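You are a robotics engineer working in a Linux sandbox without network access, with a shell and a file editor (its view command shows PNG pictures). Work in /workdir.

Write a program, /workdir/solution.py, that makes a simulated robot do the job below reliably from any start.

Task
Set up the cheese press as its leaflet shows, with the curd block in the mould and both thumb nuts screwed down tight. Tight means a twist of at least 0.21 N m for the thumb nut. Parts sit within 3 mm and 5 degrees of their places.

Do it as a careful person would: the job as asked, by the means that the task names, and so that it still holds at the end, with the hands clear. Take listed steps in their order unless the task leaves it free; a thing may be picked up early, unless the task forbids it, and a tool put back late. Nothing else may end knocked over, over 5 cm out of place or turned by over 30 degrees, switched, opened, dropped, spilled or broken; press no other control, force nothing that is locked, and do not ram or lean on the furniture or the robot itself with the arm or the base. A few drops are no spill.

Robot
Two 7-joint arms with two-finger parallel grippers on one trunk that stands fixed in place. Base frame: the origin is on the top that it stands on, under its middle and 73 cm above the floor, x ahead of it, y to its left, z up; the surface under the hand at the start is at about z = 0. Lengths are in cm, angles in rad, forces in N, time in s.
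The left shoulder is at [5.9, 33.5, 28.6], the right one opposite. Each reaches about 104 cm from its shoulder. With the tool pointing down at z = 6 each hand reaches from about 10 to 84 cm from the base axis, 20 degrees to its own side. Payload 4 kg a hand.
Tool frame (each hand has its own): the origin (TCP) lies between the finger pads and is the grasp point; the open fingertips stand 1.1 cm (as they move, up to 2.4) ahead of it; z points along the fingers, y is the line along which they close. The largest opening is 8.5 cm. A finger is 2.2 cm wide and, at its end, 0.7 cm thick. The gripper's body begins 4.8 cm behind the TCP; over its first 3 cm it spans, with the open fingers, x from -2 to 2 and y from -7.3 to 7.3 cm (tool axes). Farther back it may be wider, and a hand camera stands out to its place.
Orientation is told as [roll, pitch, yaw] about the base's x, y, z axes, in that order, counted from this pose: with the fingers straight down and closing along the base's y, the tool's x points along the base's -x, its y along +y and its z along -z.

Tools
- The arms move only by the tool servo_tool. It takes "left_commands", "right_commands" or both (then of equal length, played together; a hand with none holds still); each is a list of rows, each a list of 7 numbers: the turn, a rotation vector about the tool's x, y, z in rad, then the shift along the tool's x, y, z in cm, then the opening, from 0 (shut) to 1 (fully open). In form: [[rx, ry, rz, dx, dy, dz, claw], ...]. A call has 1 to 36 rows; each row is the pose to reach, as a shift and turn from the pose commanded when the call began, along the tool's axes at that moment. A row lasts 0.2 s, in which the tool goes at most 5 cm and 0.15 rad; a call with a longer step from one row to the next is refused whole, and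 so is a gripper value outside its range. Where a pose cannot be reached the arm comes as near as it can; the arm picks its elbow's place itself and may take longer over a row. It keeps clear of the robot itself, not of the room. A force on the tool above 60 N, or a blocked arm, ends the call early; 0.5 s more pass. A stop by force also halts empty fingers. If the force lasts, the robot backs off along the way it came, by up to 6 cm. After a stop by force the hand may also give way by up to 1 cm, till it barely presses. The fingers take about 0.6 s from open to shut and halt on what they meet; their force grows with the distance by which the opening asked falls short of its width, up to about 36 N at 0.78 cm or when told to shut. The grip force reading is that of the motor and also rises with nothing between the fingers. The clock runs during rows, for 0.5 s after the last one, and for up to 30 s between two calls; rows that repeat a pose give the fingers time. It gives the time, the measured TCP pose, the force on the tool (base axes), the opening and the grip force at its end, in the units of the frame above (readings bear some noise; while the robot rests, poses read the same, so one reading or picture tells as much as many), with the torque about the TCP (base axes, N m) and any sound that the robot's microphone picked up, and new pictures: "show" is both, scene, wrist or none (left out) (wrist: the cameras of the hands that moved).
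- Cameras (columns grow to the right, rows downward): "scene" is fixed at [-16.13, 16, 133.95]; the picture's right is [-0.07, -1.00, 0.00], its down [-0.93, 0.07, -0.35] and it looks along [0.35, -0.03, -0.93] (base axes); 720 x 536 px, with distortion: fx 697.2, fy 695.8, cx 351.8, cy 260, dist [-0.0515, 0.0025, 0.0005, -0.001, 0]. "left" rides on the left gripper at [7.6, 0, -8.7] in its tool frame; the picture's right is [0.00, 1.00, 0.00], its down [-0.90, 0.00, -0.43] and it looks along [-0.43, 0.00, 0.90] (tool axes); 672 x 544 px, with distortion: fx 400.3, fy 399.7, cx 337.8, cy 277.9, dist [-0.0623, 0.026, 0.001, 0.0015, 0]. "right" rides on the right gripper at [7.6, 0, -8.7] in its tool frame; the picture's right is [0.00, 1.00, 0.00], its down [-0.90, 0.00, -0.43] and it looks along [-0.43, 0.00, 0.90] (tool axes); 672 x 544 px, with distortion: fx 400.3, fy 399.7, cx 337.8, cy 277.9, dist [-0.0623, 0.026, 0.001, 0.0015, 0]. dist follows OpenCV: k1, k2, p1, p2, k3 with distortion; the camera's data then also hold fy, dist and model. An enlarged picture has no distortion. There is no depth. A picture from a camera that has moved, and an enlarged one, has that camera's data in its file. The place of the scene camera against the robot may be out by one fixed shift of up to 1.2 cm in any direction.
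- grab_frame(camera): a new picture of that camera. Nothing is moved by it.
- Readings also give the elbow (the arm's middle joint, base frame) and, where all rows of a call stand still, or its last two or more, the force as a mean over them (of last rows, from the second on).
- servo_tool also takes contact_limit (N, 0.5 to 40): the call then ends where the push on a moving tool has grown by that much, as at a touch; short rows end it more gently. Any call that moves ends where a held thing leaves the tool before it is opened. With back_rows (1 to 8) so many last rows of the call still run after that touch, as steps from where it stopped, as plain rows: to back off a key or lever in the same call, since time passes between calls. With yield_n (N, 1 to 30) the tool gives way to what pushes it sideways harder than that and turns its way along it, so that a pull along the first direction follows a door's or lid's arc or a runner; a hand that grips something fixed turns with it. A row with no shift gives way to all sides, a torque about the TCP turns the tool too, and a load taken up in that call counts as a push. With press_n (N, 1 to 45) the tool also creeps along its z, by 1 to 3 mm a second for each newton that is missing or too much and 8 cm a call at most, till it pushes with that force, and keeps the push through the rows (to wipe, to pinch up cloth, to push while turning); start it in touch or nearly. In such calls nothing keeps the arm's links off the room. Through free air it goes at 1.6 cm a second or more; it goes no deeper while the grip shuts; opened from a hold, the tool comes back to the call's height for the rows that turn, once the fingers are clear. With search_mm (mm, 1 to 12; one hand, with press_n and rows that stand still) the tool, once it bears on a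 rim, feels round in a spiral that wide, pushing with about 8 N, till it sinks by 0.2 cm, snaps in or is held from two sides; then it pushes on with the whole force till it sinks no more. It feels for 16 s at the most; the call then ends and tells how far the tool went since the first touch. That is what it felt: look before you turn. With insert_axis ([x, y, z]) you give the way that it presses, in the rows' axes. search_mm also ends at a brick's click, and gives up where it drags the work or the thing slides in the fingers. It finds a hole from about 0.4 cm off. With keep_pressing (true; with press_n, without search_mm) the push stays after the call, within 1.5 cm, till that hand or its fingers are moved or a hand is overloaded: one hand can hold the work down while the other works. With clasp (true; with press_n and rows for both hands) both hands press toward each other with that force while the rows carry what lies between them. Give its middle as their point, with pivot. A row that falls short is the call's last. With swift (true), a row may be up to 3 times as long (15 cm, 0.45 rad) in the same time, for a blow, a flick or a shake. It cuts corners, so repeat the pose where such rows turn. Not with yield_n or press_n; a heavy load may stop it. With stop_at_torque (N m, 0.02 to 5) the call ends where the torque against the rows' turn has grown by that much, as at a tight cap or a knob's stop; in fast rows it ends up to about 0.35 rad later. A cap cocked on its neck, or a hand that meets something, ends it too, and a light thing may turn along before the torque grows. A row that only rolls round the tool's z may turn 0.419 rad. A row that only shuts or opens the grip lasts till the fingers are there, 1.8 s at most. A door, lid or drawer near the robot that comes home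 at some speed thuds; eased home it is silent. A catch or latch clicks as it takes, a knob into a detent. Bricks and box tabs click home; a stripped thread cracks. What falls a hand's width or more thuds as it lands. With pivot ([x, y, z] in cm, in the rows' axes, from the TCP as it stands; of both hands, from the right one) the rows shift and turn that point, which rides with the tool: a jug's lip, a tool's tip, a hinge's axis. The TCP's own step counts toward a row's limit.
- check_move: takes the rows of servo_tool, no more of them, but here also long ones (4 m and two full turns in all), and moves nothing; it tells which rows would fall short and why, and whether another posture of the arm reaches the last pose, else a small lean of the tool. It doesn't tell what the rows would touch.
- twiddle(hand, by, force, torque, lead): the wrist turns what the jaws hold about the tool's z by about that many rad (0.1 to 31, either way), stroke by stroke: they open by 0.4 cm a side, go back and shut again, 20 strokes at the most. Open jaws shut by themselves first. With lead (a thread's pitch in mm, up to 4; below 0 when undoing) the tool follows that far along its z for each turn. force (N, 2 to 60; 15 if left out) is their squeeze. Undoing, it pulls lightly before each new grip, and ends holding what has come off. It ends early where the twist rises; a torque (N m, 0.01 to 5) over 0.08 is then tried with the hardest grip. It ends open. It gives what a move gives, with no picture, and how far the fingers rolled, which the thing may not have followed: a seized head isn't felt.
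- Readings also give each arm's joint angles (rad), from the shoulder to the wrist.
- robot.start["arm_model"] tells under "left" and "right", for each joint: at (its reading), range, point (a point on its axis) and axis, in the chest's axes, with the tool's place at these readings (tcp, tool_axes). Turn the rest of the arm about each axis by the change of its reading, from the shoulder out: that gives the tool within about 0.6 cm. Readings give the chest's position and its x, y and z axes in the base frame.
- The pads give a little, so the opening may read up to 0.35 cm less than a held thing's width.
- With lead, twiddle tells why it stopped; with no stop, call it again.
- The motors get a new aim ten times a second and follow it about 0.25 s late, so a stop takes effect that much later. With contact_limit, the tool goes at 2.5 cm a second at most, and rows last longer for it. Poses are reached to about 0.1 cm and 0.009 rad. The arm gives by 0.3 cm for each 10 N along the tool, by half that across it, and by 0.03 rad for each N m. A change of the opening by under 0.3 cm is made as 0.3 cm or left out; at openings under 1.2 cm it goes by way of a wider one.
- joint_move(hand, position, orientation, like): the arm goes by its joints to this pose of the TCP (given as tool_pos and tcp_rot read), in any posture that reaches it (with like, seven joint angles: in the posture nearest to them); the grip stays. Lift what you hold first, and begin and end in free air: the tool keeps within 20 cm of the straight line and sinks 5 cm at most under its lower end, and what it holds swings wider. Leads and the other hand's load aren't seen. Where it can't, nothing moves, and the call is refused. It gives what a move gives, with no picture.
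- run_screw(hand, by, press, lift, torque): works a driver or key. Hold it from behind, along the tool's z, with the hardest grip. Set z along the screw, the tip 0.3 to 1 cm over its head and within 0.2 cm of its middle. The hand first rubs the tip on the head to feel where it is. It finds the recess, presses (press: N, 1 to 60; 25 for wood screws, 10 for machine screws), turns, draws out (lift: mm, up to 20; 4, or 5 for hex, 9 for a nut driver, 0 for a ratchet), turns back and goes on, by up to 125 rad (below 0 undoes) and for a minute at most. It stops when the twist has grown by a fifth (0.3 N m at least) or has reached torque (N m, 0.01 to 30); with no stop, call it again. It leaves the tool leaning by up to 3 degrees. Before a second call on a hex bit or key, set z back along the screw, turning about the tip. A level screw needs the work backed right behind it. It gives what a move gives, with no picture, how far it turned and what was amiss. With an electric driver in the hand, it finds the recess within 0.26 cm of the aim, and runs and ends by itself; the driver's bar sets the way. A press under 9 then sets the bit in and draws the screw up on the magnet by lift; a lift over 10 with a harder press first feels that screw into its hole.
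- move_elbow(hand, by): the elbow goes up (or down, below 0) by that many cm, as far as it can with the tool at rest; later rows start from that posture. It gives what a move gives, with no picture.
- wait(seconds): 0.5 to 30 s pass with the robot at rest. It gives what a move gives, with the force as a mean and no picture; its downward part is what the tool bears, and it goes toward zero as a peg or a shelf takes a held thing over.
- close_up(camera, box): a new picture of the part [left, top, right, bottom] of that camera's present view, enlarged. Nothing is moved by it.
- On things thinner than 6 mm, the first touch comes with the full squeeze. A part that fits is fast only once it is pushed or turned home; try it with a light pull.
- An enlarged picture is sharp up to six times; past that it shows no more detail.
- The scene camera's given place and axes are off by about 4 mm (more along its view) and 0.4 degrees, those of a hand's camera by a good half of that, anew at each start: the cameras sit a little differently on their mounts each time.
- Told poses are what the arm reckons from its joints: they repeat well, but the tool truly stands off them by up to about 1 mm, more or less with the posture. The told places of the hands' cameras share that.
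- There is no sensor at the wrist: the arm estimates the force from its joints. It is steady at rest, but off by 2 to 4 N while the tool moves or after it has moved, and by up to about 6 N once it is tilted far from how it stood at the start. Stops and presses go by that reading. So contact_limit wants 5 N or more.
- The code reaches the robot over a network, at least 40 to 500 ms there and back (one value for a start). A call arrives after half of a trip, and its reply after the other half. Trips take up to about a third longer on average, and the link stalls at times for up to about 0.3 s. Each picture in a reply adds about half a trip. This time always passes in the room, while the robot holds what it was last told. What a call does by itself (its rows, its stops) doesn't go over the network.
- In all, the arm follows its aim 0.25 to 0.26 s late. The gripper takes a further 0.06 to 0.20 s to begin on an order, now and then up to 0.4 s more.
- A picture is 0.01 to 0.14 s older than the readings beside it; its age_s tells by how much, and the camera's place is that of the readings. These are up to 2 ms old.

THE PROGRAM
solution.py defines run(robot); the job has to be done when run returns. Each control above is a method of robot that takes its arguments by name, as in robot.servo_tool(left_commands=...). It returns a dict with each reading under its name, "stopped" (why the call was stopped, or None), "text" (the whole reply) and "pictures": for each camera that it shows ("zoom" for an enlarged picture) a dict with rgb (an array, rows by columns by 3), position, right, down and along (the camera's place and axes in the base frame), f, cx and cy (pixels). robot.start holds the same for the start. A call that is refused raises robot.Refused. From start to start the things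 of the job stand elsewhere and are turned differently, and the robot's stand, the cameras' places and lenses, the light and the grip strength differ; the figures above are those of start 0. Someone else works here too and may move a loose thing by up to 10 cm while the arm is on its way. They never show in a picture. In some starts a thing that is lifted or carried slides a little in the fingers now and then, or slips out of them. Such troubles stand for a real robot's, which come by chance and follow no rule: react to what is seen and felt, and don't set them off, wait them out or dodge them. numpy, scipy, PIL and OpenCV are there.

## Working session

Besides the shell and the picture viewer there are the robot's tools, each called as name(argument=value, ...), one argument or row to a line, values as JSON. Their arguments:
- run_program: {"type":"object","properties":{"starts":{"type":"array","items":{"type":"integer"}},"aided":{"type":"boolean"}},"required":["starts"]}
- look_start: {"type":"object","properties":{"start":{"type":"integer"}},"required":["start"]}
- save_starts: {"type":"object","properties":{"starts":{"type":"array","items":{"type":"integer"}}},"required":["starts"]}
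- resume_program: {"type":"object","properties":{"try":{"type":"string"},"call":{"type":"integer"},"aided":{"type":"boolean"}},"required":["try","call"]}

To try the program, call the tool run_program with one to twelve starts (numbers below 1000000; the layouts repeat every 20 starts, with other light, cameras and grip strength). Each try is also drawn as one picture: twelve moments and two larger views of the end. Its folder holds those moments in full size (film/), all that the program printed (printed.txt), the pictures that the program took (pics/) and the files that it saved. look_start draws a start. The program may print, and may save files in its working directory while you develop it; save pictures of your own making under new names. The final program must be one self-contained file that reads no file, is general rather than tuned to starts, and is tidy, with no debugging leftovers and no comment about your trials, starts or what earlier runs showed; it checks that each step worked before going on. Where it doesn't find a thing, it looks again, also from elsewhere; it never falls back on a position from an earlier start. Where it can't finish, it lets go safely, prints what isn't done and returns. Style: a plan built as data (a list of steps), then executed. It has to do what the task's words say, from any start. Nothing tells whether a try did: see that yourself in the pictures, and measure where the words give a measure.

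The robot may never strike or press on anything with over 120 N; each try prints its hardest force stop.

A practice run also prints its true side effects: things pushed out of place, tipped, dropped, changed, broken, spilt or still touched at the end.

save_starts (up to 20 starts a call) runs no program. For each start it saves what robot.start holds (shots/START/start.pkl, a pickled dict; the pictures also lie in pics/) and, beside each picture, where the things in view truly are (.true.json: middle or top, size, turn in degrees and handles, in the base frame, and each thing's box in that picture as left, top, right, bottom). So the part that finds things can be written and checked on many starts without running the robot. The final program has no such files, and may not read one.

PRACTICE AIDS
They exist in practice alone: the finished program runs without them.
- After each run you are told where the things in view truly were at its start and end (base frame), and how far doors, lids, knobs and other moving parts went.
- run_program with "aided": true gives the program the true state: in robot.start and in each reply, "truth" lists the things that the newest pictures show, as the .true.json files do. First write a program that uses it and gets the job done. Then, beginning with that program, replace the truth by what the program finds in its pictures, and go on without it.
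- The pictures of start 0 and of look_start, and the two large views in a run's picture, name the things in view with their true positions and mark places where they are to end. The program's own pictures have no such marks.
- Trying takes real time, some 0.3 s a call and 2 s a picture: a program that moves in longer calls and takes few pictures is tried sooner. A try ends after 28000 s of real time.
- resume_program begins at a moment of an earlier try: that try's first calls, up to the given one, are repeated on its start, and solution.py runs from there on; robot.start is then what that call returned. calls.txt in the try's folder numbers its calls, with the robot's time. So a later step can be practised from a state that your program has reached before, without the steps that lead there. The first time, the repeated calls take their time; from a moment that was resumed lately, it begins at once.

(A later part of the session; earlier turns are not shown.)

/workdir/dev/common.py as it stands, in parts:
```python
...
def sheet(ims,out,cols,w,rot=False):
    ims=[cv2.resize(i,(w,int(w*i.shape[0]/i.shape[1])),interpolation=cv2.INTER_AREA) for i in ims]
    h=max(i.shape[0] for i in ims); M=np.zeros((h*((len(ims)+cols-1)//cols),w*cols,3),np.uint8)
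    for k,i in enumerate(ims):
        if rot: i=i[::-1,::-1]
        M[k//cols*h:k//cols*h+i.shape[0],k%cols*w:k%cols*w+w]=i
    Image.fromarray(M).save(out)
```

```bash
cd /workdir && cat dev/t_survey.py dev/t_find2.py dev/t_plan.py dev/common.py dev/data.py dev/truth.py; ls runs; cat shots/0/pics/000_scene.true.json | head -c 3500
```

```text
def run(robot):
    import pickle
    link=Link(robot); arms={s:Arm(link,s) for s in('left','right')}
    log=[]; seen={}
    def snap(a,tag):
        r=link.call('grab_frame',camera=a.side); p=r['pictures'][a.side]
        log.append(dict(tag=tag,side=a.side,pic=p,pos=a.pose.pos,rot=a.pose.rot,w=a.read('grip_width'),truth=r['truth'],joints=a.read('joint angles')))
        for t in r['truth']: seen[(t['name'],tuple(t['centre']))]=t
    P=lambda x,y,z,yaw,sw=(0,0,0): Pose(vec(x,y,z),tool_rotation(np.radians(yaw),sw))
    for a,p in ((arms['left'],P(33,54,36,-90)),(arms['right'],P(33,-28,36,90))):
        a.move(a.pose.at_height(36)); a.unfold(p); a.move(p); snap(a,'survey')
    for a,p in ((arms['left'],P(33,34,36,-90)),(arms['right'],P(33,-8,36,90))):
        a.move(p); snap(a,'survey')
    T=list(seen.values())
    bar=[t for t in T if t['name']=='cross bar'][0]['centre']; B=vec(bar[0]+15,bar[1],0)
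    arms['right'].move(P(30,-38,36,90))
    for a,park in ((arms['left'],P(30,58,36,-90)),(arms['right'],P(30,-38,36,90))):
        for yaw in (-90,170,70):
            yaw=yaw*a.handed; R=tool_rotation(np.radians(yaw))
            p=Pose(B+vec(0,0,27)+R@vec(2,0,0),R)
            if a.strain(p)>1:
                d=unit(vec(*(B-a.shoulder)[:2],0)); p=Pose(p.pos-9*d,turn(np.cross(d,UP)*0.3)@R)
            a.move(p); snap(a,'calib')
        if a.side=='right':
            for t in T:
                if t.get('tilt',0)>5 and t['name'] in('thumb nut','curd block','pressing block'):
                    c=vec(*t['centre']); ps=[P(c[0],c[1],c[2]+13,y) for y in (180,-90,90,135,-135)]
                    ps=[p for p in ps if a.strain(p)<1][:2]
                    for p in ps:
                        a.move(a.pose.at_height(26),p.at_height(26),p); snap(a,'hover '+t['name'])
                    a.move(a.pose.at_height(28))
        a.move(park)
    pickle.dump(log,open('survey.pkl','wb'))
import sys,time; sys.path.insert(0,'/workdir/dev')
from data import *
from itertools import islice
S=loadsrc('abcdef')
K=dict(bar=S.BAR,dish=S.DISH,stand=S.STAND,mould=S.MOULD,lid=S.LID,nut=S.NUT,curd=S.CURD,block=S.BLOCK,collar=S.COLLAR)
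def setup(s,d):
    V=views(S,d)
    sp=next(S.likely_spots(S.BOARD,V[:4],[],S.WORKSPACE,lambda p:0)); b=S.sight(S.BOARD,sp.at_height(0),V[:4],[],reach=2)
    g=b.body.skin(2); g=g[g[:,2]>.7]; bench=S.Bench(b.body)
    for h in('left','right'):
        W=[v for v in V if v.side==h]; t=np.vstack([v.tints(g[v.sees(g)]) for v in W[:2]]); c=(np.median(t[t[:,1]>t[:,0]+.3],0)-S.BOARD.tint)*(1,1,0)
        for v in W: v.cast=c
    r=max([S.sight(S.BASE,p.at_height(1),V[:4],bench.screens,reach=1) for p in islice(S.likely_spots(S.BASE,V[:4],bench.screens,S.WORKSPACE,bench.floor),2)],key=lambda x:x.score)
    cal={}
    for h in('left','right'):
        W=[v for v in V[:10] if v.side==h]; base,m=S.calibrate(r.body,W,np.zeros(6)); cal[h]=(base,m)
        for v in V:
            if v.side==h: v.seat(m)
    return V,bench,base,cal
if __name__=='__main__':
  for s,d in RUNS[int(sys.argv[1])::int(sys.argv[2])]:
    t0=time.time(); V,bench,base,cal=setup(s,d); V=V[:10]
    out=f'{s}'
    others=[*bench.screens,base]
    for n,k in K.items():
        T=[t for m,t in parts(s) if m==n]; out+=f'\n   {n}:'; new=[]
        for sp in islice(S.likely_spots(k,V,others,S.WORKSPACE,bench.floor),len(T)+1):
            x=bench.identify(k,sp,V,others)
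            if not x.body: continue
            e=min(T,key=lambda t:S.norm(k.middle(x.body.pose)-t['centre'])); err=S.norm(k.middle(x.body.pose)-e['centre'])
            dbg=' '.join(f'{a*100:.0f}' if a<1.01 else f't{a-1:.0f}' for a in (bench.debug[1:] if bench.debug[0]==bench.debug[1] else bench.debug))
            if err<2: out+=f' [{err:.2f} {"T%d "%e["tilt"] if e["tilt"] else ""}{dbg}]'; new.append(x.body)
            else: out+=f' (F {dbg})'
        others+=new
    print(out.replace('\n  ','').replace(' t0',''),round(time.time()-t0),flush=True)
import sys,time; sys.path.insert(0,'/workdir/dev')
from data import *
S=loadsrc('abcdefg')
K=dict(dish=S.DISH,stand=S.STAND,mould=S.MOULD,curd=S.CURD,lid=S.LID,block=S.BLOCK,bar=S.BAR,collar=S.COLLAR,nut=S.NUT)
Z=dict(dish=3,stand=3.4,mould=3.9,curd=3.9,lid=7.9,block=9.5,bar=13.5,collar=15.1,nut=17.05)
class R: Refused=KeyError
for s in range(int(sys.argv[1]),20,int(sys.argv[2])):
    r=R(); r.start=pickle.load(open(f'/workdir/shots/{s}/start.pkl','rb')); link=S.Link(r); arms=[S.Arm(link,h) for h in('left','right')]
    B=S.level(basepos(s)); bench=S.Bench(S.BOARD.at(S.level(B.pos+[-3.5,0,-1]))); base=S.BASE.at(B)
    P=[]
    for n in K:
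        for m,t in parts(s):
            if m!=n: continue
            k=K[n]; c=np.array(t['centre']); ax=S.UP
            if t['tilt']>80: ax=np.array([np.cos(np.radians(t['yaw']+90)),np.sin(np.radians(t['yaw']+90)),0]); ax*=np.sign(ax[0])
            elif t['tilt']>3:
                l=bench.board.pose.into(c)[:2]; j=np.argmax(np.abs(l)-(16.3,33)); o=np.eye(3)[j]*np.sign(l[j]); a=np.radians(t['tilt']); ax=S.UP*np.cos(a)+o*np.sin(a)
            P.append([n,k,S.Pose(c-ax*k.height/2,S.turn(S.turn_between(S.UP,ax)))])
    rests=S.Body(S.BAR_RESTS,P[6][2]); out=f'{s}:'; t0=time.time()
    rods=B.out(np.array([(0,y,z) for y in S.RODS for z in np.arange(3,18.7,.6)]))
    rods=S.Body(S.BASE.solids[5:],B).skin(.7)
    for i,p in enumerate(P):
        n,k,pose=p; y=0 if i<7 else S.RODS[(i+1)%2]; seat=B@S.level((0,y,Z[n]))
        room=S.Room([S.TABLE,bench.board,*bench.screens,S.Body(S.BASE.solids[:5],B),rests]+[q[1].at(q[2]) for q in P if q is not p],bench.clutter,rods)
        T=S.plan_transfer(arms,k,pose,[seat.shifted(S.UP*(2.9 if n=='curd' else .05))],room,[])
        if T.arm:
            a,b=T.start@T.grasp,T.target@T.grasp; D=lambda x:int(round(np.degrees(x)))
            out+=f' {n[:3]} {T.arm.side[0]}{T.cost:.1f} {D(S.split_rotation(a.rot)[0])}>{D(S.split_rotation(b.rot)[0])}'+(f' L{180-D(b.tilt)}' if D(b.tilt)<178 else '')+';'
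        else: out+=f' {n} NONE;'
        p[2]=seat
    print(out,round(time.time()-t0),flush=True)
import sys,json,glob,os,pickle,numpy as np,cv2
from PIL import Image
def loadsrc(names=None):
    g={}
    import types
    m=types.ModuleType('sol'); sys.modules['sol']=m
    src=''.join(open(f).read() for f in sorted(glob.glob('/workdir/src/*.py')) if names is None or os.path.basename(f)[0] in names)
    open('/tmp/sol_all.py','w').write(src)
    exec(compile(src,'/tmp/sol_all.py','exec'),m.__dict__); return m
def pic(path):
    path=path.replace('.png','')
    d=json.load(open(path+'.json')); d['rgb']=np.array(Image.open(path+'.png').convert('RGB')); return d
def overlay(view,bodies,others=(),k=1,col=(255,0,0),img=None,sp=None):
    im=cv2.resize(np.clip(view.image,0,255).astype(np.uint8),None,fx=k,fy=k,interpolation=cv2.INTER_CUBIC) if img is None else img
    for b in bodies:
        p,t=b.outline(view.camera.pos,sp or 6/view.scale(b.pose.pos)/k)
        if not len(p): continue
        p=p[view.sees(p,others)]
        for u in view.project(p): cv2.circle(im,(int(round(((u[0]+.5)*k-.5)*16)),int(round(((u[1]+.5)*k-.5)*16))),14,col,-1,cv2.LINE_AA,4)
    return im
def sheet(ims,out,cols,w,rot=False):
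    ims=[cv2.resize(i,(w,int(w*i.shape[0]/i.shape[1])),interpolation=cv2.INTER_AREA) for i in ims]
    h=max(i.shape[0] for i in ims); M=np.zeros((h*((len(ims)+cols-1)//cols),w*cols,3),np.uint8)
    for k,i in enumerate(ims):
        if rot: i=i[::-1,::-1]
        M[k//cols*h:k//cols*h+i.shape[0],k%cols*w:k%cols*w+w]=i
    Image.fromarray(M).save(out)
import sys; sys.path.insert(0,'/workdir/dev')
from common import *
from truth import truth
NAMES={'whey dish':'dish','draining stand':'stand','cheese mould':'mould','curd block':'curd','mould lid':'lid','pressing block':'block','cross bar':'bar','spacer collar':'collar','thumb nut':'nut'}
def views(S,d,skip0=True):
    out=[]
    for f in sorted(glob.glob(d+'/pics/*_left.png')+glob.glob(d+'/pics/*_right.png'),key=os.path.basename):
        if skip0 and os.path.basename(f).startswith('000_'): continue
        p=pic(f); v=S.View(p); v.side='left' if 'left' in f else 'right'; v.file=f; v.pic=p
        M=S.Pose(S.vec(7.6,0,-8.7),S.Rotation.from_matrix(np.array([[0,1,0],[-.9,0,-.43],[-.43,0,.9]]).T).as_matrix())
        v.tool=v.told@M.inverse(); v.screens=[S.Body(S.finger_solids(8.5),v.tool)]; out.append(v)
    return out
RUNS=[(s,f'/workdir/runs/013_start{s}') for s in range(20,30)]+[(1,'/workdir/runs/012_start1'),(16,'/workdir/runs/012_start16')]+[(int(d.split('start')[1]),d) for d in sorted(glob.glob('/workdir/runs/01[45]_start*'))]
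def parts(s): return [(NAMES[t['name']],t) for t in truth(s%20) if t['name'] in NAMES]
def basepos(s):
    c=[t for n,t in parts(s) if n=='bar'][0]['centre']; return np.array([c[0]+15,c[1],1.0])
import json,glob,pickle
def truth(s):
    T=[]
    for c in ('scene','left','right'):
        for t in json.load(open(f'/workdir/shots/{s}/pics/000_{c}.true.json'))['things']:
            if not any(u['name']==t['name'] and u['centre']==t['centre'] for u in T): T.append(t)
    return T
if __name__=='__main__':
    names=['cheese press base','blue work board','cheese press leaflet','cross bar','whey dish','draining stand','cheese mould','curd block','mould lid','pressing block','spacer collar','thumb nut']
    for n in names:
        print(n)
        for s in range(20):
            print('  ',s,' | '.join(f"{t['centre']} y{t['yaw']:.0f} t{t['tilt']}" for t in truth(s) if t['name']==n), end=';' if s%3!=2 else '\n')
        print()
    print(set((t['name'],tuple(t.get('size',()))) for s in range(20) for t in truth(s)))
    for s in range(20):
        p=pickle.load(open(f'/workdir/shots/{s}/start.pkl','rb'))
        print(s,p['left_tool_pos'],p['right_tool_pos'],p['left_tcp_rot'],p['pictures']['scene']['position'],p['pictures']['scene']['f'],p['pictures']['left']['f'],p['pictures']['left']['rgb'].shape,p['chest position'], p['arm_model']['left']['point'][0])
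002_start3
003_start0
004_start0
005_start3
006_start18
007_start18
008_start18
009_start18
010_start18
011_start18
012_start1
012_start16
013_start20
013_start21
013_start22
013_start23
013_start24
013_start25
013_start26
013_start27
013_start28
013_start29
014_start31
014_start35
014_start36
014_start38
014_start47
{"time_s": 0.0, "things": [{"name": "whey dish", "centre": [46.8, 36.3, 1.9], "size": [10.0, 10.0, 1.8], "yaw": 77.0, "tilt": 0, "foot_top_z": [1.0, 2.8], "box": [207, 184, 255, 231]}, {"name": "draining stand", "centre": [25.3, 31.6, 2.2], "size": [9.1, 9.1, 2.4], "yaw": 148.0, "tilt": 0, "foot_top_z": [1.0, 3.4], "box": [234, 284, 280, 327]}, {"name": "cheese mould", "centre": [45.5, -1.5, 3.8], "size": [6.2, 6.2, 5.6], "yaw": -90.0, "tilt": 0, "foot_top_z": [1.0, 6.6], "box": [397, 177, 430, 216]}, {"name": "curd block", "centre": [40.2, -13.9, 3.0], "size": [5.2, 5.2, 4.0], "yaw": -169.0, "tilt": 0, "foot_top_z": [1.0, 5.0], "box": [462, 203, 490, 232]}, {"name": "mould lid", "centre": [36.5, -1.5, 2.4], "size": [5.4, 5.4, 2.8], "yaw": -90.0, "tilt": 0, "foot_top_z": [1.0, 3.8], "box": [404, 229, 430, 254]}, {"name": "pressing block", "centre": [57.5, -15.8, 1.9], "size": [3.8, 3.8, 4.0], "yaw": -104.0, "tilt": 91, "foot_top_z": [-0.8, 4.5], "box": [464, 137, 482, 159]}, {"name": "cross bar", "centre": [25.5, 14.0, 3.0], "size": [18.4, 3.2, 1.6], "yaw": -90.0, "tilt": 0, "foot_top_z": [2.2, 3.8], "box": [299, 283, 393, 307]}, {"name": "spacer collar", "centre": [13.6, -1.1, 0.6], "size": [2.4, 2.4, 1.2], "yaw": 30.0, "tilt": 0, "foot_top_z": [0.0, 1.2], "box": [421, 345, 434, 358]}, {"name": "spacer collar", "centre": [29.5, -6.5, 1.6], "size": [2.4, 2.4, 1.2], "yaw": -90.0, "tilt": 0, "foot_top_z": [1.0, 2.2], "box": [440, 264, 452, 278]}, {"name": "thumb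 nut", "centre": [17.3, -6.8, 0.8], "size": [3.2, 3.2, 1.5], "yaw": 125.0, "tilt": 0, "foot_top_z": [0.0, 1.5], "box": [446, 322, 463, 339]}, {"name": "thumb nut", "centre": [18.9, -13.8, 0.8], "size": [3.2, 3.2, 1.5], "yaw": 45.0, "tilt": 0, "foot_top_z": [0.0, 1.5], "box": [480, 311, 498, 328]}, {"name": "cheese press leaflet", "centre": [64.5, 14.0, 13.3], "size": [42.0, 19.3, 26.5], "yaw": -90.0, "tilt": 0, "foot_top_z": [0.0, 26.5], "box": [225, 26, 439, 176]}, {"name": "cheese press base", "centre": [40.5, 14.0, 10.3], "size": [18.5, 12.5, 18.6], "yaw": -90.0, "tilt": 0, "foot_top_z": [1.0, 19.6], "box": [293, 185, 388, 260]}, {"name": "blue work board", "centre": [37.0, 14.0, 1.1], "size": [66.0, 32.6, 2.2], "yaw": -90.0, "tilt": 0, "foot_top_z": [0.0, 2.2], "box": [181, 165, 513, 332]}, {"name": "lid", "centre": [66.5, 56.0, 16.7], "size": [10.0, 10.0, 2.5], "yaw": -90.0, "tilt": 0, "foot_top_z": [15.4, 18.0], "box": [92, 69, 144, 116]}, {"name": "teal t-shirt", "centre": [38.8, -31.1, 3.2], "corners": [[28.7, -26.0, 0.4], [43.5, -42.8, 0.8], [48.7, -35.5, 0.2], [31.7, -21.1, 0.4]], "top_z": 11.1, "own_corners": [[30.9, -31.5, 0.1], [38.1, -30.7, 0.1], [43.7, -40.9, 0.1], [33.3, -23.4, 0.1]], "lies_open": 0.2, "neck": [47.2, -33.3, 0.5], "box": [513, 174, 608, 270]}]}
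```

View /workdir/start0/pics/000_scene.png

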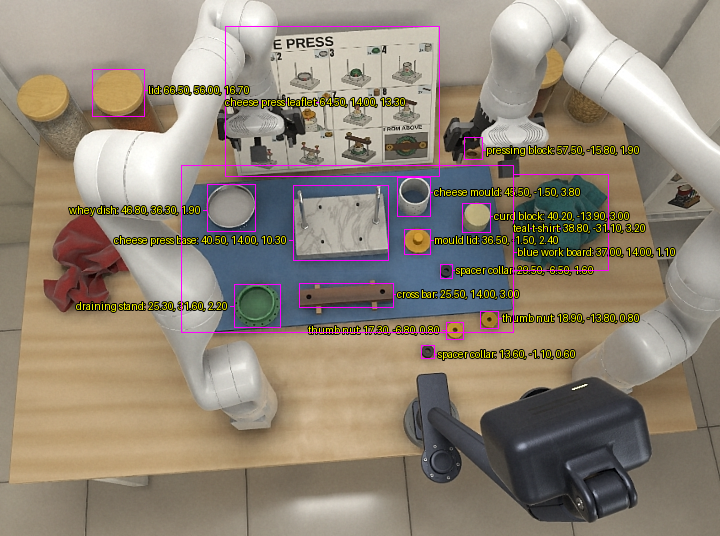

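```bash
cd /workdir && cat dev/lib0.py; ls runs/006_start18 runs/011_start18; cat runs/006_start18/solution.py 2>/dev/null | tail -70
```

```text
import numpy as np, time, pickle
from scipy.spatial.transform import Rotation as Rot
R0=np.diag([-1.,1,-1])
def rpy(r=0,p=0,y=0): return Rot.from_euler('xyz',[r,p,y],degrees=True).as_matrix()@R0
class Bot:
    def __init__(s,robot):
        s.robot=robot; s.r=robot.start; s.claw={h:min(1,s.r[h+'_grip_width']/8.5) for h in('left','right')}; s.truth=s.r.get('truth',[])
    def take(s,r):
        if 'left_tool_pos' in r: s.r=r
        if r.get('truth'): s.truth=r['truth']
        return r
    def pose(s,h): return np.array(s.r[h+'_tool_pos']), Rot.from_euler('xyz',s.r[h+'_tcp_rot']).as_matrix()@R0
    def move(s,h,p=None,R=None,claw=None,step=3,hold=1,**kw):
        p0,Ra=s.pose(h)
        if claw is not None: s.claw[h]=claw
        p=p0 if p is None else np.array(p,float); R=Ra if R is None else R
        def split(M):
            t=M[:,2]; ax=np.cross([0,0,-1],t); sw=ax/max(np.linalg.norm(ax),1e-9)*np.arccos(np.clip(-t[2],-1,1))
            Y=Rot.from_rotvec(-sw).as_matrix()@M@R0; return sw,np.arctan2(Y[1,0],Y[0,0])
        (sa,ya),(sb,yb)=split(Ra),split(R); sg=1 if h=='left' else -1
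        az=lambda q: np.arctan2(q[1]-33*sg,q[0]-6)
        dy=(yb-ya+np.pi)%(2*np.pi)-np.pi
        if abs(dy)>0.1 or np.linalg.norm((p-p0)[:2])>3:
            dy=min((dy+k*2*np.pi for k in(-1,0,1)),key=lambda d:abs(s.r[h+'_joint angles'][6]-sg*(d-(az(p)-az(p0)))))
        n=int(max(np.linalg.norm(p-p0)/step,(abs(dy)+np.linalg.norm(sb-sa))/0.14))+1
        path=[(p0+(p-p0)*u,Rot.from_rotvec(sa+(sb-sa)*u).as_matrix()@Rot.from_rotvec([0,0,ya+dy*u]).as_matrix()@R0) for u in [min(k,n)/n for k in range(1,n+1+hold)]]
        show=kw.pop('show',None)
        while path:
            part,path=path[:36],path[36:]
            rows=[list(Rot.from_matrix(Ra.T@M).as_rotvec())+list(Ra.T@(q-p0))+[s.claw[h]] for q,M in part]
            if show and not path: kw['show']=show
            r=s.take(s.robot.servo_tool(**{h+'_commands':rows},**kw)); p0,Ra=part[-1]
            if r['stopped']: break
        return r
    def say(s,h,tag=''):
        r=s.r; print(tag,r['time'],r[h+'_tool_pos'],r[h+'_tcp_rot'],'F',r[h+'_force'],'T',r[h+'_wrist_torque'],'w',r[h+'_grip_width'],r[h+'_grasp_force'],r['stopped'] or '')
    def extra(s):
        print('   |',' | '.join(l for l in s.r['text'].split('\n') if not l.startswith(('left_','right_','chest','time'))))
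    def things(s,n): return [t for t in s.truth if t['name']==n]
    def zoom(s,cam,pic,P,rad):
        v=np.array(P)-pic['position']; z=v@pic['along']; u=pic['cx']+pic['f']*(v@pic['right'])/z; w=pic['cy']+pic['f']*(v@pic['down'])/z; r=rad*pic['f']/z
        H,W=pic['rgb'].shape[:2]
        return s.robot.close_up(camera=cam,box=[int(max(0,u-r)),int(max(0,w-r)),int(min(W,u+r)),int(min(H,w+r))])
    def aim(s,h,P,R,dist,up=3.,**kw):
        cam=R@np.array([7.6,0,-8.7]); al=R@np.array([-.43,0,.9]); dn=R@np.array([-.9,0,-.43])
        return s.move(h,np.array(P)-cam-al*dist+dn*up,R,hold=2,show='wrist',**kw)['pictures'][h]
def tip(w): return 2.47-5.715+np.sqrt(5.715**2-(w/2-0.49)**2)
class Bot2(Bot):
    def tr(b,*n): print('    truth',[(t['name'],t['centre'],t['yaw'],t['tilt']) for t in b.truth if t['name'] in n])
    def down(b,h,z,step=0.1,lim=6,**kw):
        p,R=b.pose(h); r=b.move(h,[p[0],p[1],z],step=step,contact_limit=lim,hold=0,**kw); b.say(h,'  down'); return r
    def up(b,h,z,**kw):
        p,R=b.pose(h); b.move(h,[p[0],p[1],z],**kw)
    def grip(b,h,w,**kw): b.move(h,claw=w/8.5,hold=3,**kw); b.say(h,'  grip')
    def say(s,h,tag=''):
        r=s.r; print(tag,r['time'],r[h+'_tool_pos'],r[h+'_tcp_rot'],'F',r[h+'_force'],'T',r[h+'_wrist_torque'][2],'w',r[h+'_grip_width'],r[h+'_grasp_force'],(r['stopped'] or '')[:40])
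    def pick(b,h,xy,ztip,w,yaw,wopen=None,squeeze=0):
        R=rpy(0,0,yaw); z=ztip+tip(w)
        b.move(h,[*xy,26],R,claw=(wopen or min(8.5,w+1.6))/8.5)
        b.move(h,[*xy,z+7],R,hold=2,show='wrist')
        b.move(h,[*xy,z],R,step=1.5); b.move(h,[*xy,z],R)
        b.grip(h,squeeze); b.up(h,z+4,show='wrist'); b.say(h,'lifted')
        return z
    def place(b,h,xy,z,yaw,w,n,zhi=28,over=2.4,deep=0.8):
        R=rpy(0,0,yaw); b.up(h,zhi); b.move(h,[*xy,zhi],R); b.move(h,[*xy,z+5],R,hold=2,show='wrist'); b.tr(n)
        b.move(h,[*xy,z+over],R); b.down(h,z-deep,show='wrist'); b.tr(n)
        b.grip(h,w); b.up(h,zhi,show='both'); b.tr(n)
runs/006_start18:
calls.txt
film
film.png
pics
printed.txt
solution.py

runs/011_start18:
calls.txt
film
film.png
pics
printed.txt
solution.py
        if r.get('truth'): s.truth=r['truth']
        return r
    def pose(s,h): return np.array(s.r[h+'_tool_pos']), Rot.from_euler('xyz',s.r[h+'_tcp_rot']).as_matrix()@R0
    def move(s,h,p=None,R=None,claw=None,step=3,hold=1,**kw):
        p0,Ra=s.pose(h)
        if claw is not None: s.claw[h]=claw
        d=np.zeros(3) if p is None else Ra.T@(np.array(p)-p0); w=np.zeros(3) if R is None else Rot.from_matrix(Ra.T@R).as_rotvec()
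        n=int(max(np.linalg.norm(d)/step,np.linalg.norm(w)/0.13))+1
        assert n+hold<=36,n
        rows=[list(w*min(k,n)/n)+list(d*min(k,n)/n)+[s.claw[h]] for k in range(1,n+1+hold)]
        r=s.take(s.robot.servo_tool(**{h+'_commands':rows},**kw))
        return r
    def say(s,h,tag=''):
        r=s.r; print(tag,r['time'],r[h+'_tool_pos'],r[h+'_tcp_rot'],'F',r[h+'_force'],'T',r[h+'_wrist_torque'],'w',r[h+'_grip_width'],r[h+'_grasp_force'],r['stopped'] or '')
    def extra(s):
        print('   |',' | '.join(l for l in s.r['text'].split('\n') if not l.startswith(('left_','right_','chest','time'))))
    def things(s,n): return [t for t in s.truth if t['name']==n]
    def zoom(s,cam,pic,P,rad):
        v=np.array(P)-pic['position']; z=v@pic['along']; u=pic['cx']+pic['f']*(v@pic['right'])/z; w=pic['cy']+pic['f']*(v@pic['down'])/z; r=rad*pic['f']/z
        H,W=pic['rgb'].shape[:2]
        return s.robot.close_up(camera=cam,box=[int(max(0,u-r)),int(max(0,w-r)),int(min(W,u+r)),int(min(H,w+r))])
    def aim(s,h,P,R,dist,up=3.,**kw):
        cam=R@np.array([7.6,0,-8.7]); al=R@np.array([-.43,0,.9]); dn=R@np.array([-.9,0,-.43])
        return s.move(h,np.array(P)-cam-al*dist+dn*up,R,hold=2,show='wrist',**kw)['pictures'][h]
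def tip(w): return 2.47-5.715+np.sqrt(5.715**2-(w/2-0.49)**2)
class Bot2(Bot):
    def tr(b,*n): print('    truth',[(t['name'],t['centre'],t['yaw'],t['tilt']) for t in b.truth if t['name'] in n])
    def down(b,h,z,step=0.1,lim=6,**kw):
        p,R=b.pose(h); r=b.move(h,[p[0],p[1],z],step=step,contact_limit=lim,hold=0,**kw); b.say(h,'  down'); return r
    def up(b,h,z,**kw):
        p,R=b.pose(h); b.move(h,[p[0],p[1],z],**kw)
    def grip(b,h,w,**kw): b.move(h,claw=w/8.5,hold=3,**kw); b.say(h,'  grip')
    def say(s,h,tag=''):
        r=s.r; print(tag,r['time'],r[h+'_tool_pos'],r[h+'_tcp_rot'],'F',r[h+'_force'],'T',r[h+'_wrist_torque'][2],'w',r[h+'_grip_width'],r[h+'_grasp_force'],(r['stopped'] or '')[:40])
    def pick(b,h,xy,ztip,w,yaw,wopen=None,squeeze=0):
        R=rpy(0,0,yaw); z=ztip+tip(w)
        b.move(h,[*xy,26],R,claw=(wopen or min(8.5,w+1.6))/8.5)
        b.move(h,[*xy,z+7],R,hold=2,show='wrist')
        b.move(h,[*xy,z],R,step=1.5); b.move(h,[*xy,z],R)
        b.grip(h,squeeze); b.up(h,z+4,show='wrist'); b.say(h,'lifted')
        return z
    def place(b,h,xy,z,yaw,w,n,zhi=28,over=2.4,deep=0.8):
        R=rpy(0,0,yaw); b.up(h,zhi); b.move(h,[*xy,zhi],R); b.move(h,[*xy,z+5],R,hold=2,show='wrist'); b.tr(n)
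        b.move(h,[*xy,z+over],R); b.down(h,z-deep,show='wrist'); b.tr(n)
        b.grip(h,w); b.up(h,zhi,show='both'); b.tr(n)
def run(robot):
    b=Bot2(robot); T=b.truth
    def c(n,k=0): return np.array([t for t in T if t['name']==n][k]['centre'])
    B=np.array([40.5,19])
    b.move('right',(35,-22,32))
    z=b.pick('left',c('whey dish')[:2]+[-4.85,0],1.6,0.4,90,2.0)
    b.place('left',B+[-4.85,0],z+3,90,1.4,'whey dish')
    z=b.pick('left',c('draining stand')[:2],2.1,7.2,60)
    b.place('left',B,z+3.2,45,8.0,'draining stand')
    b.move('left',(35,48,30))
    z=b.pick('right',c('cheese mould')[:2],4.6,6.2,-20)
    b.place('right',B,z+3.8,-45,7.2,'cheese mould')
    z=b.pick('right',c('curd block')[:2],3.9,5.2,-20,squeeze=4.9)
    b.place('right',B,z+6.5,-45,6.2,'curd block')
    z=b.pick('right',c('mould lid')[:2],2.5,2.0,-20)
    b.place('right',B,z+7.8,-45,2.8,'mould lid')
    z=b.pick('right',c('pressing block')[:2],3.0,3.8,-20)
    b.place('right',B,z+9.2,-45,4.8,'pressing block')
    z=b.pick('right',c('cross bar')[:2],2.3,3.2,-90)
    b.place('right',B,z+17.4,-90,3.2,'cross bar',zhi=30) if 0 else None
    R=rpy(0,0,-90); b.up('right',28); b.move('right',[*B,28],R,show='wrist'); b.tr('cross bar')
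    b.move('right',[*B,z+18.4],R,show='wrist'); b.tr('cross bar')
    b.down('right',z+16,0.1,show='wrist'); b.tr('cross bar')
    b.down('right',z+11,0.2,show='both'); b.tr('cross bar')
    b.grip('right',4.4); b.up('right',30,show='both'); b.tr('cross bar','pressing block','mould lid','curd block')
```

```bash
cd /workdir && ls runs/006_start18/pics | head -80 | tr '\n' ' '; cat dev/mont.py; python - <<'E'
import sys; sys.path.insert(0,'dev')
from common import *
fs=sorted(glob.glob('runs/006_start18/pics/*_left.png')+glob.glob('runs/006_start18/pics/*_right.png'),key=os.path.basename)
fs=[f for f in fs if not os.path.basename(f).startswith('000')]
print(len(fs))
sheet([np.array(Image.open(f).convert('RGB')) for f in fs[:16]],'/tmp/m.png',4,400)
E
```

```text
000_left.json 000_left.png 000_right.json 000_right.png 000_scene.json 000_scene.png 004_left.json 004_left.png 009_left.json 009_left.png 012_left.json 012_left.png import sys,glob
from PIL import Image, ImageDraw
def mont(files,out,cols=4,w=400,rot=False):
    ims=[Image.open(f).convert('RGB') for f in files]
    h=int(w*max(i.size[1]/i.size[0] for i in ims))
    M=Image.new('RGB',(cols*w,((len(ims)+cols-1)//cols)*h))
    for k,(i,f) in enumerate(zip(ims,files)):
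        i=i.resize((w,int(w*i.size[1]/i.size[0])),Image.LANCZOS)
        if rot: i=i.rotate(180)
        ImageDraw.Draw(i).text((3,3),f.split('/')[-1][:-4],fill=(255,0,0))
        M.paste(i,((k%cols)*w,(k//cols)*h))
    M.save(out)
if __name__=='__main__':
    mont(sys.argv[5:],sys.argv[1],int(sys.argv[2]),int(sys.argv[3]),sys.argv[4]=='r')
3
```

View /tmp/m.png

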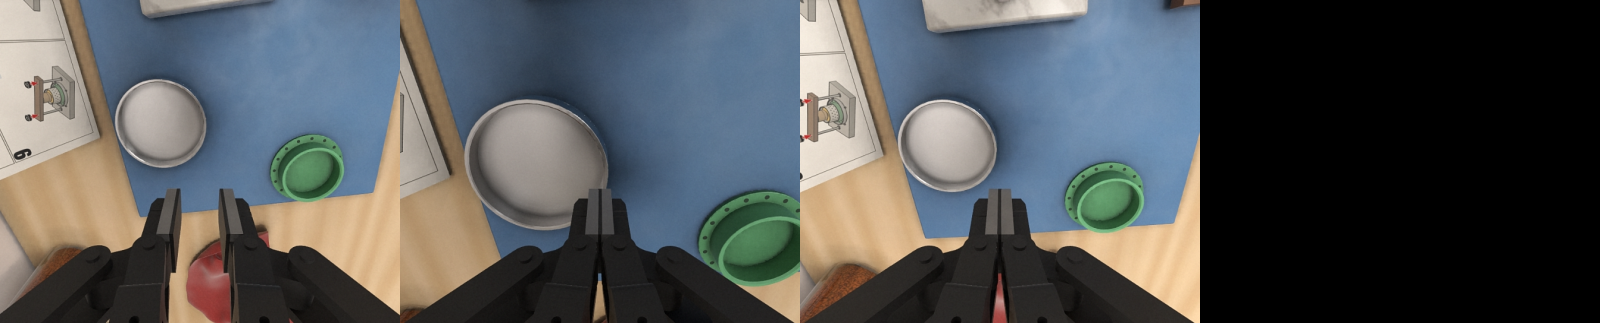

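```bash
cd /workdir && python - <<'E'
import sys; sys.path.insert(0,'dev')
from common import *
fs=sorted(glob.glob('runs/007_start18/pics/*_left.png')+glob.glob('runs/007_start18/pics/*_right.png'),key=os.path.basename)
fs=[f for f in fs if not os.path.basename(f).startswith('000')]
print(len(fs),[os.path.basename(f) for f in fs])
sheet([np.array(Image.open(f).convert('RGB')) for f in fs[:30]],'/tmp/m.png',5,380)
E
```

```text
36 ['004_left.png', '009_left.png', '013_left.png', '015_left.png', '018_left.png', '020_left.png', '025_left.png', '030_left.png', '032_left.png', '035_left.png', '039_right.png', '044_right.png', '048_right.png', '053_right.png', '055_right.png', '060_right.png', '064_right.png', '067_right.png', '070_right.png', '072_right.png', '077_right.png', '081_right.png', '083_right.png', '086_right.png', '088_right.png', '093_right.png', '096_right.png', '099_right.png', '101_right.png', '103_right.png', '107_right.png', '110_right.png', '111_right.png', '112_right.png', '114_right.png', '116_right.png']
```

View /tmp/m.png

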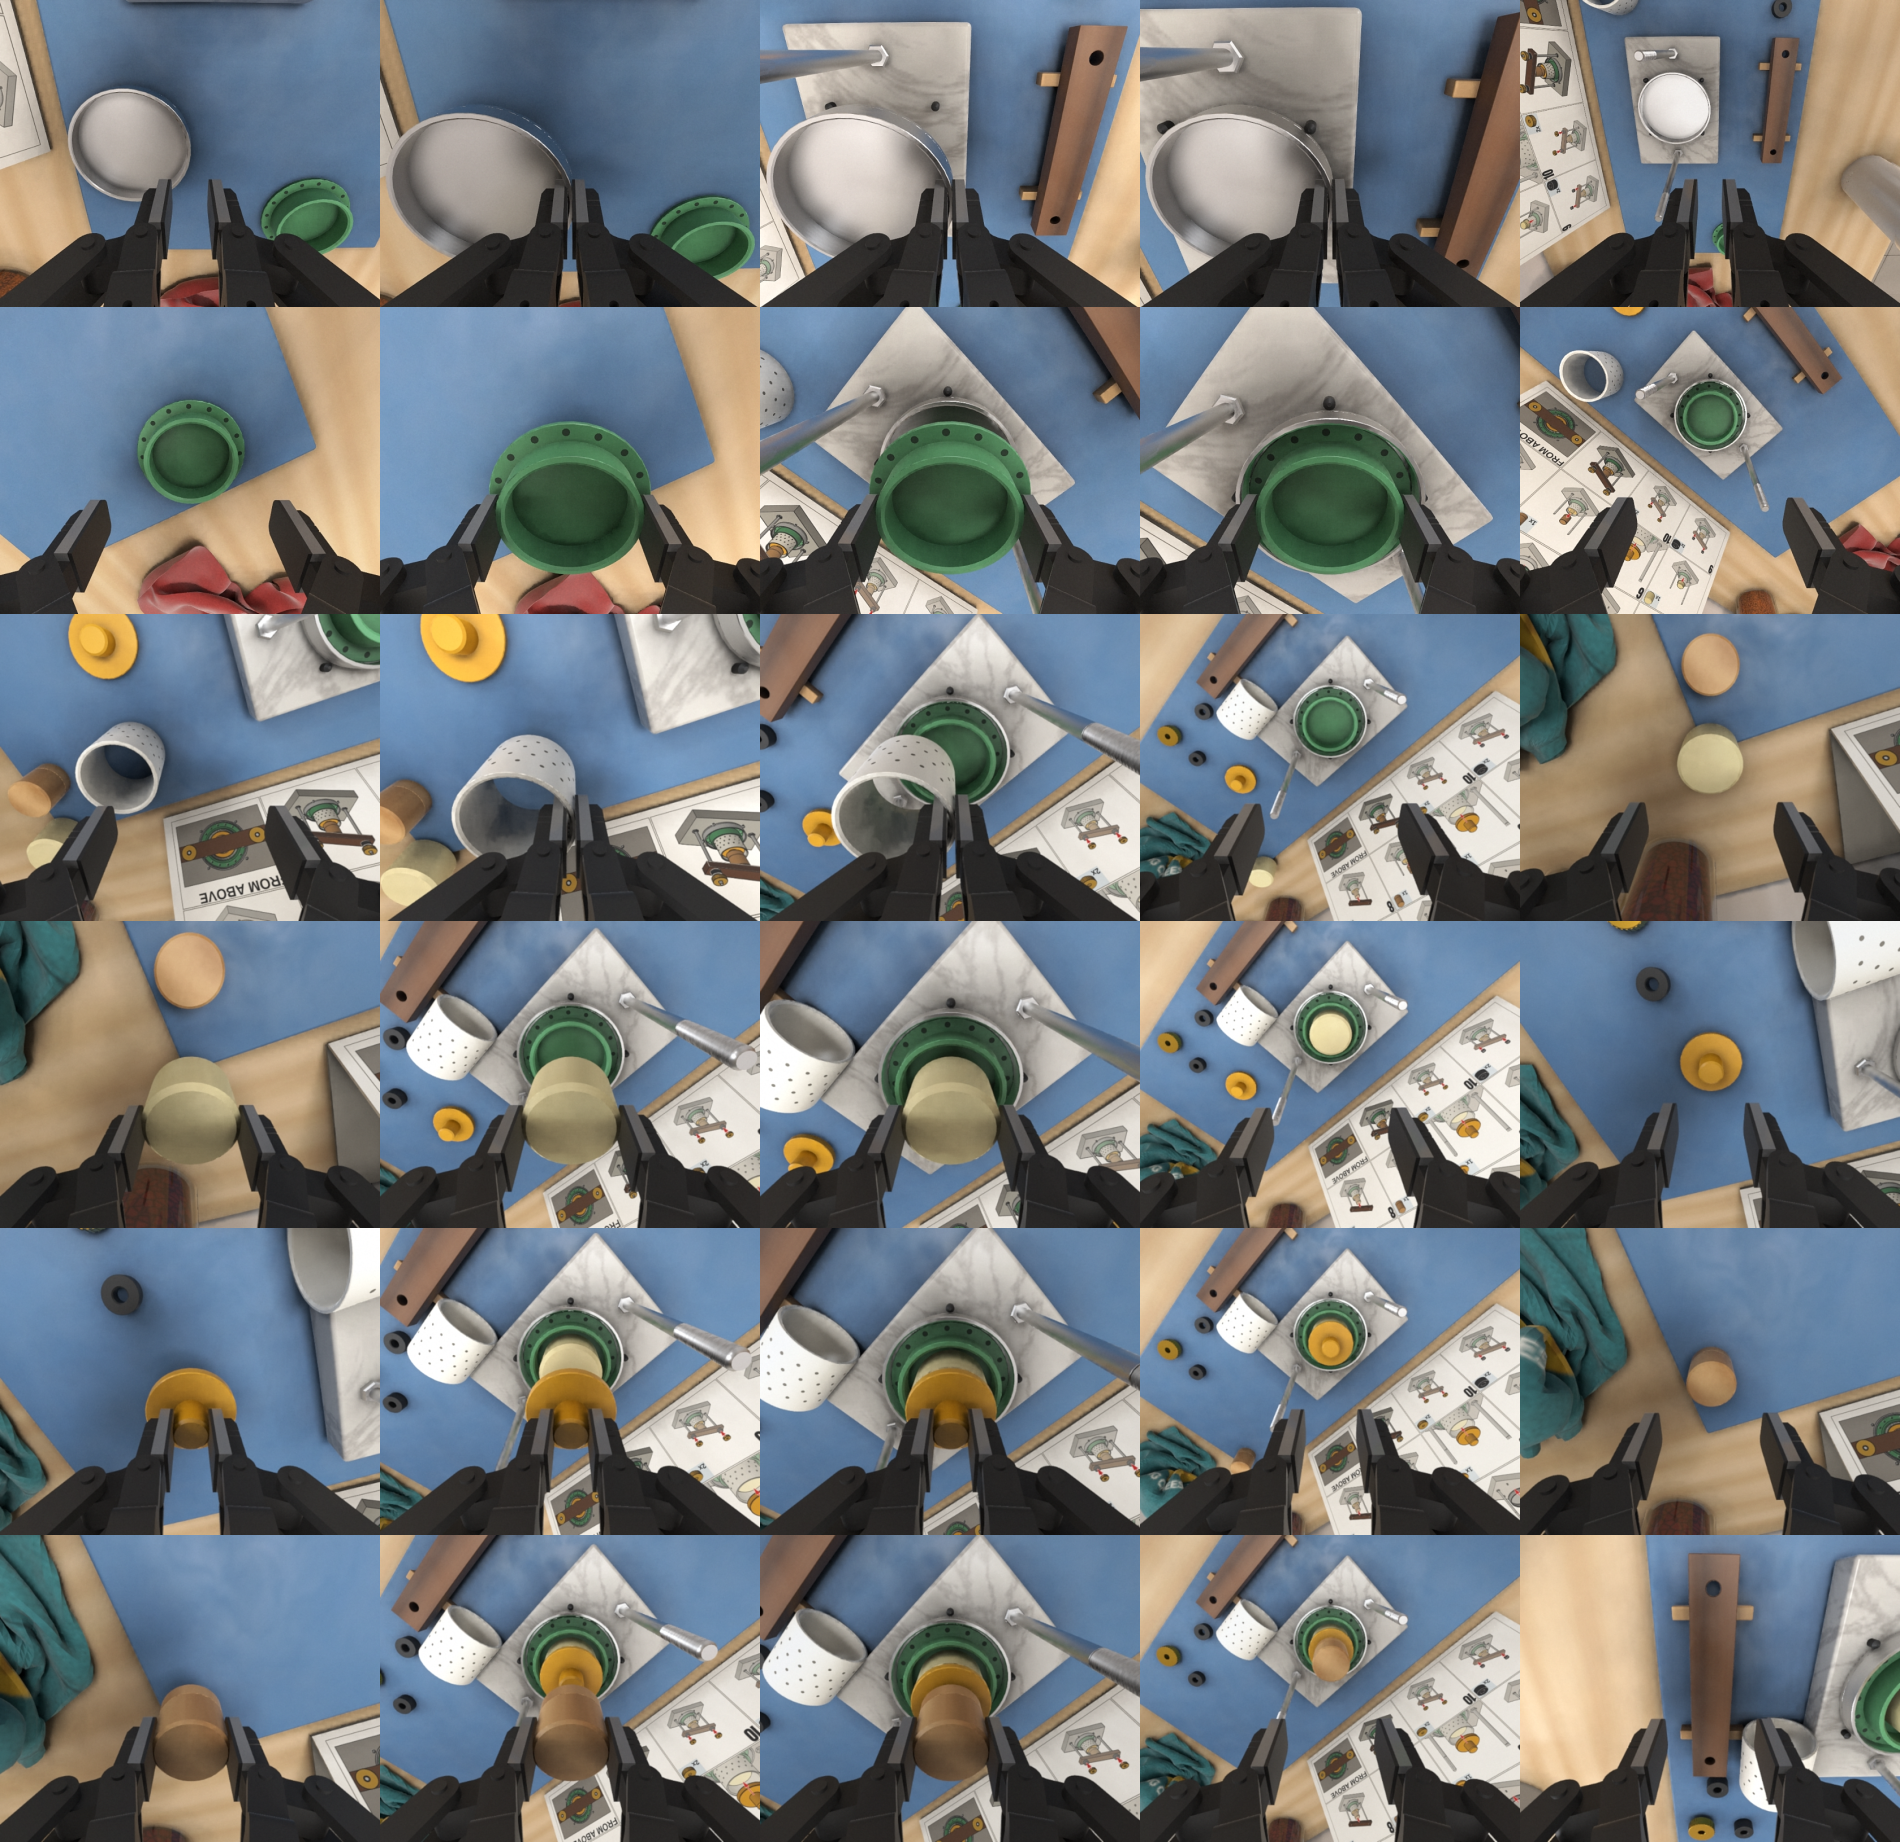

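```bash
cd /workdir && cat runs/011_start18/printed.txt | cut -c1-420 | head -40; tail -25 runs/011_start18/solution.py
```

```text
tw 717.3 [40.52, 26.29, 19.96] [-0.022, 0.009, 1.328] F [-1.6, 0.6, -2.6] T -0.11 w 4.71 0.0 the twist at the wrist rose to the torqu
   | fingers rolled: 9.512 | strokes: 7 | stopped: the twist at the wrist rose to the torque asked for
     [([40.5, 19.0, 6.9], -29.0, 0), ([40.5, 19.0, 15.3], -90.0, 2), ([40.5, 11.8, 18.3], -94.0, 0), ([40.5, 26.2, 17.8], -57.0, 0), ([40.5, 19.0, 10.3], -90.0, 0)]
tw 762.2 [40.47, 11.85, 20.0] [0.009, 0.003, -2.292] F [-0.7, 0.4, 1.9] T -0.03 w 4.71 0.0 the twist at the wrist rose to the torqu
   | fingers rolled: 5.079 | strokes: 4 | stopped: the twist at the wrist rose to the torque asked for
     [([40.5, 19.0, 6.8], -29.0, 0), ([40.4, 19.0, 15.2], -90.0, 1), ([40.5, 11.8, 18.2], -25.0, 0), ([40.5, 26.2, 17.8], -55.0, 0), ([40.5, 19.0, 10.3], -90.0, 0)]
tw 774.2 [40.46, 11.83, 19.97] [0.007, 0.004, -2.344] F [-0.3, 0.0, 3.3] T -0.07 w 4.71 0.1 the twist at the wrist rose to the torqu
   | fingers rolled: 0.017 | strokes: 2 | stopped: the twist at the wrist rose to the torque asked for
     [([40.5, 19.0, 6.8], -29.0, 0), ([40.4, 19.0, 15.2], -90.0, 1), ([40.5, 11.8, 18.2], -28.0, 0), ([40.5, 26.2, 17.8], -54.0, 0), ([40.5, 19.0, 10.3], -90.0, 0)]
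  grip 776.3 [40.45, 11.83, 19.97] [0.007, 0.004, -2.344] F [-0.4, -0.1, 3.7] T -0.04 w 3.08 31.9 
 776.3 [40.45, 11.83, 19.97] [0.007, 0.004, -2.344] F [-0.4, -0.1, 3.7] T -0.04 w 3.08 31.9 
 777.3 [40.45, 11.83, 19.97] [0.006, 0.004, -2.348] F [-0.1, -0.1, 3.7] T 0.07 w 3.08 32.8 
 778.3 [40.45, 11.83, 19.97] [0.007, 0.003, -2.355] F [0.0, -0.1, 3.5] T 0.11 w 3.08 32.3 
 779.3 [40.45, 11.83, 19.97] [0.007, 0.003, -2.37] F [0.4, -0.1, 2.5] T 0.25 w 3.08 32.9 
 780.3 [40.45, 11.83, 19.97] [0.005, 0.004, -2.381] F [0.2, -0.6, 2.9] T 0.29 w 3.08 32.9 
 781.4 [40.45, 11.83, 19.97] [0.005, 0.003, -2.392] F [0.4, -0.5, 2.1] T 0.26 w 3.08 32.3 
 782.4 [40.45, 11.83, 19.97] [0.007, 0.003, -2.402] F [0.1, -0.1, 2.1] T 0.24 w 3.08 33.1 
  grip 784.2 [40.45, 11.83, 19.96] [0.007, 0.003, -2.41] F [0.0, 0.1, 2.5] T -0.07 w 4.71 0.1 
     [([40.5, 19.0, 6.8], -30.0, 0), ([40.4, 19.0, 15.2], -91.0, 1), ([40.5, 11.8, 18.2], -32.0, 0), ([40.5, 26.2, 17.8], -54.0, 0), ([40.5, 19.0, 10.3], -90.0, 0)]
        b.move(h,[*xy,z+7],R,hold=2,show='wrist')
        b.move(h,[*xy,z],R,step=1.5); b.move(h,[*xy,z],R)
        b.grip(h,squeeze); b.up(h,z+4,show='wrist'); b.say(h,'lifted')
        return z
    def place(b,h,xy,z,yaw,w,n,zhi=28,over=2.4,deep=0.8):
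        R=rpy(0,0,yaw); b.up(h,zhi); b.move(h,[*xy,zhi],R); b.move(h,[*xy,z+5],R,hold=2,show='wrist'); b.tr(n)
        b.move(h,[*xy,z+over],R); b.down(h,z-deep,show='wrist'); b.tr(n)
        b.grip(h,w); b.up(h,zhi,show='both'); b.tr(n)
def run(robot):
    b=Bot2(robot); B=np.array([40.5,19])
    def tr(n): print('    ',[(t['centre'],t['yaw'],t['tilt']) for t in b.truth if t['name'] in (n,'cross bar','cheese press base','curd block') and t['centre'][2]>5])
    def tw(h,by,**kw):
        b.take(robot.twiddle(hand=h,by=by,**kw)); b.say(h,'tw'); b.extra(); b.claw[h]=4.7/8.5
        b.take(robot.grab_frame(camera=h)); tr('thumb nut')
    h='left'; b.claw[h]=4.7/8.5
    tw(h,10,force=15,lead=1.25,torque=0.3)
    b.up(h,28,show='wrist'); b.move(h,(35,50,30),rpy(0,0,60))
    h='right'; rod=B-[0,7.2]
    b.move(h,[*rod,28],rpy(0,0,-20),claw=4.7/8.5); b.move(h,[*rod,20.1],rpy(0,0,-20)); b.move(h,[*rod,20.1],rpy(0,0,-20))
    tw(h,15,force=15,lead=1.25,torque=0.3)
    tw(h,3,force=15,lead=1.25,torque=0.3)
    b.grip(h,0); b.say(h)
    for k in range(6):
        b.take(robot.servo_tool(right_commands=[[0,0,0.006*(i+1),0,0,0,0] for i in range(2)])); b.say(h)
    b.grip(h,4.7); b.up(h,28,show='both'); tr('thumb nut')
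```

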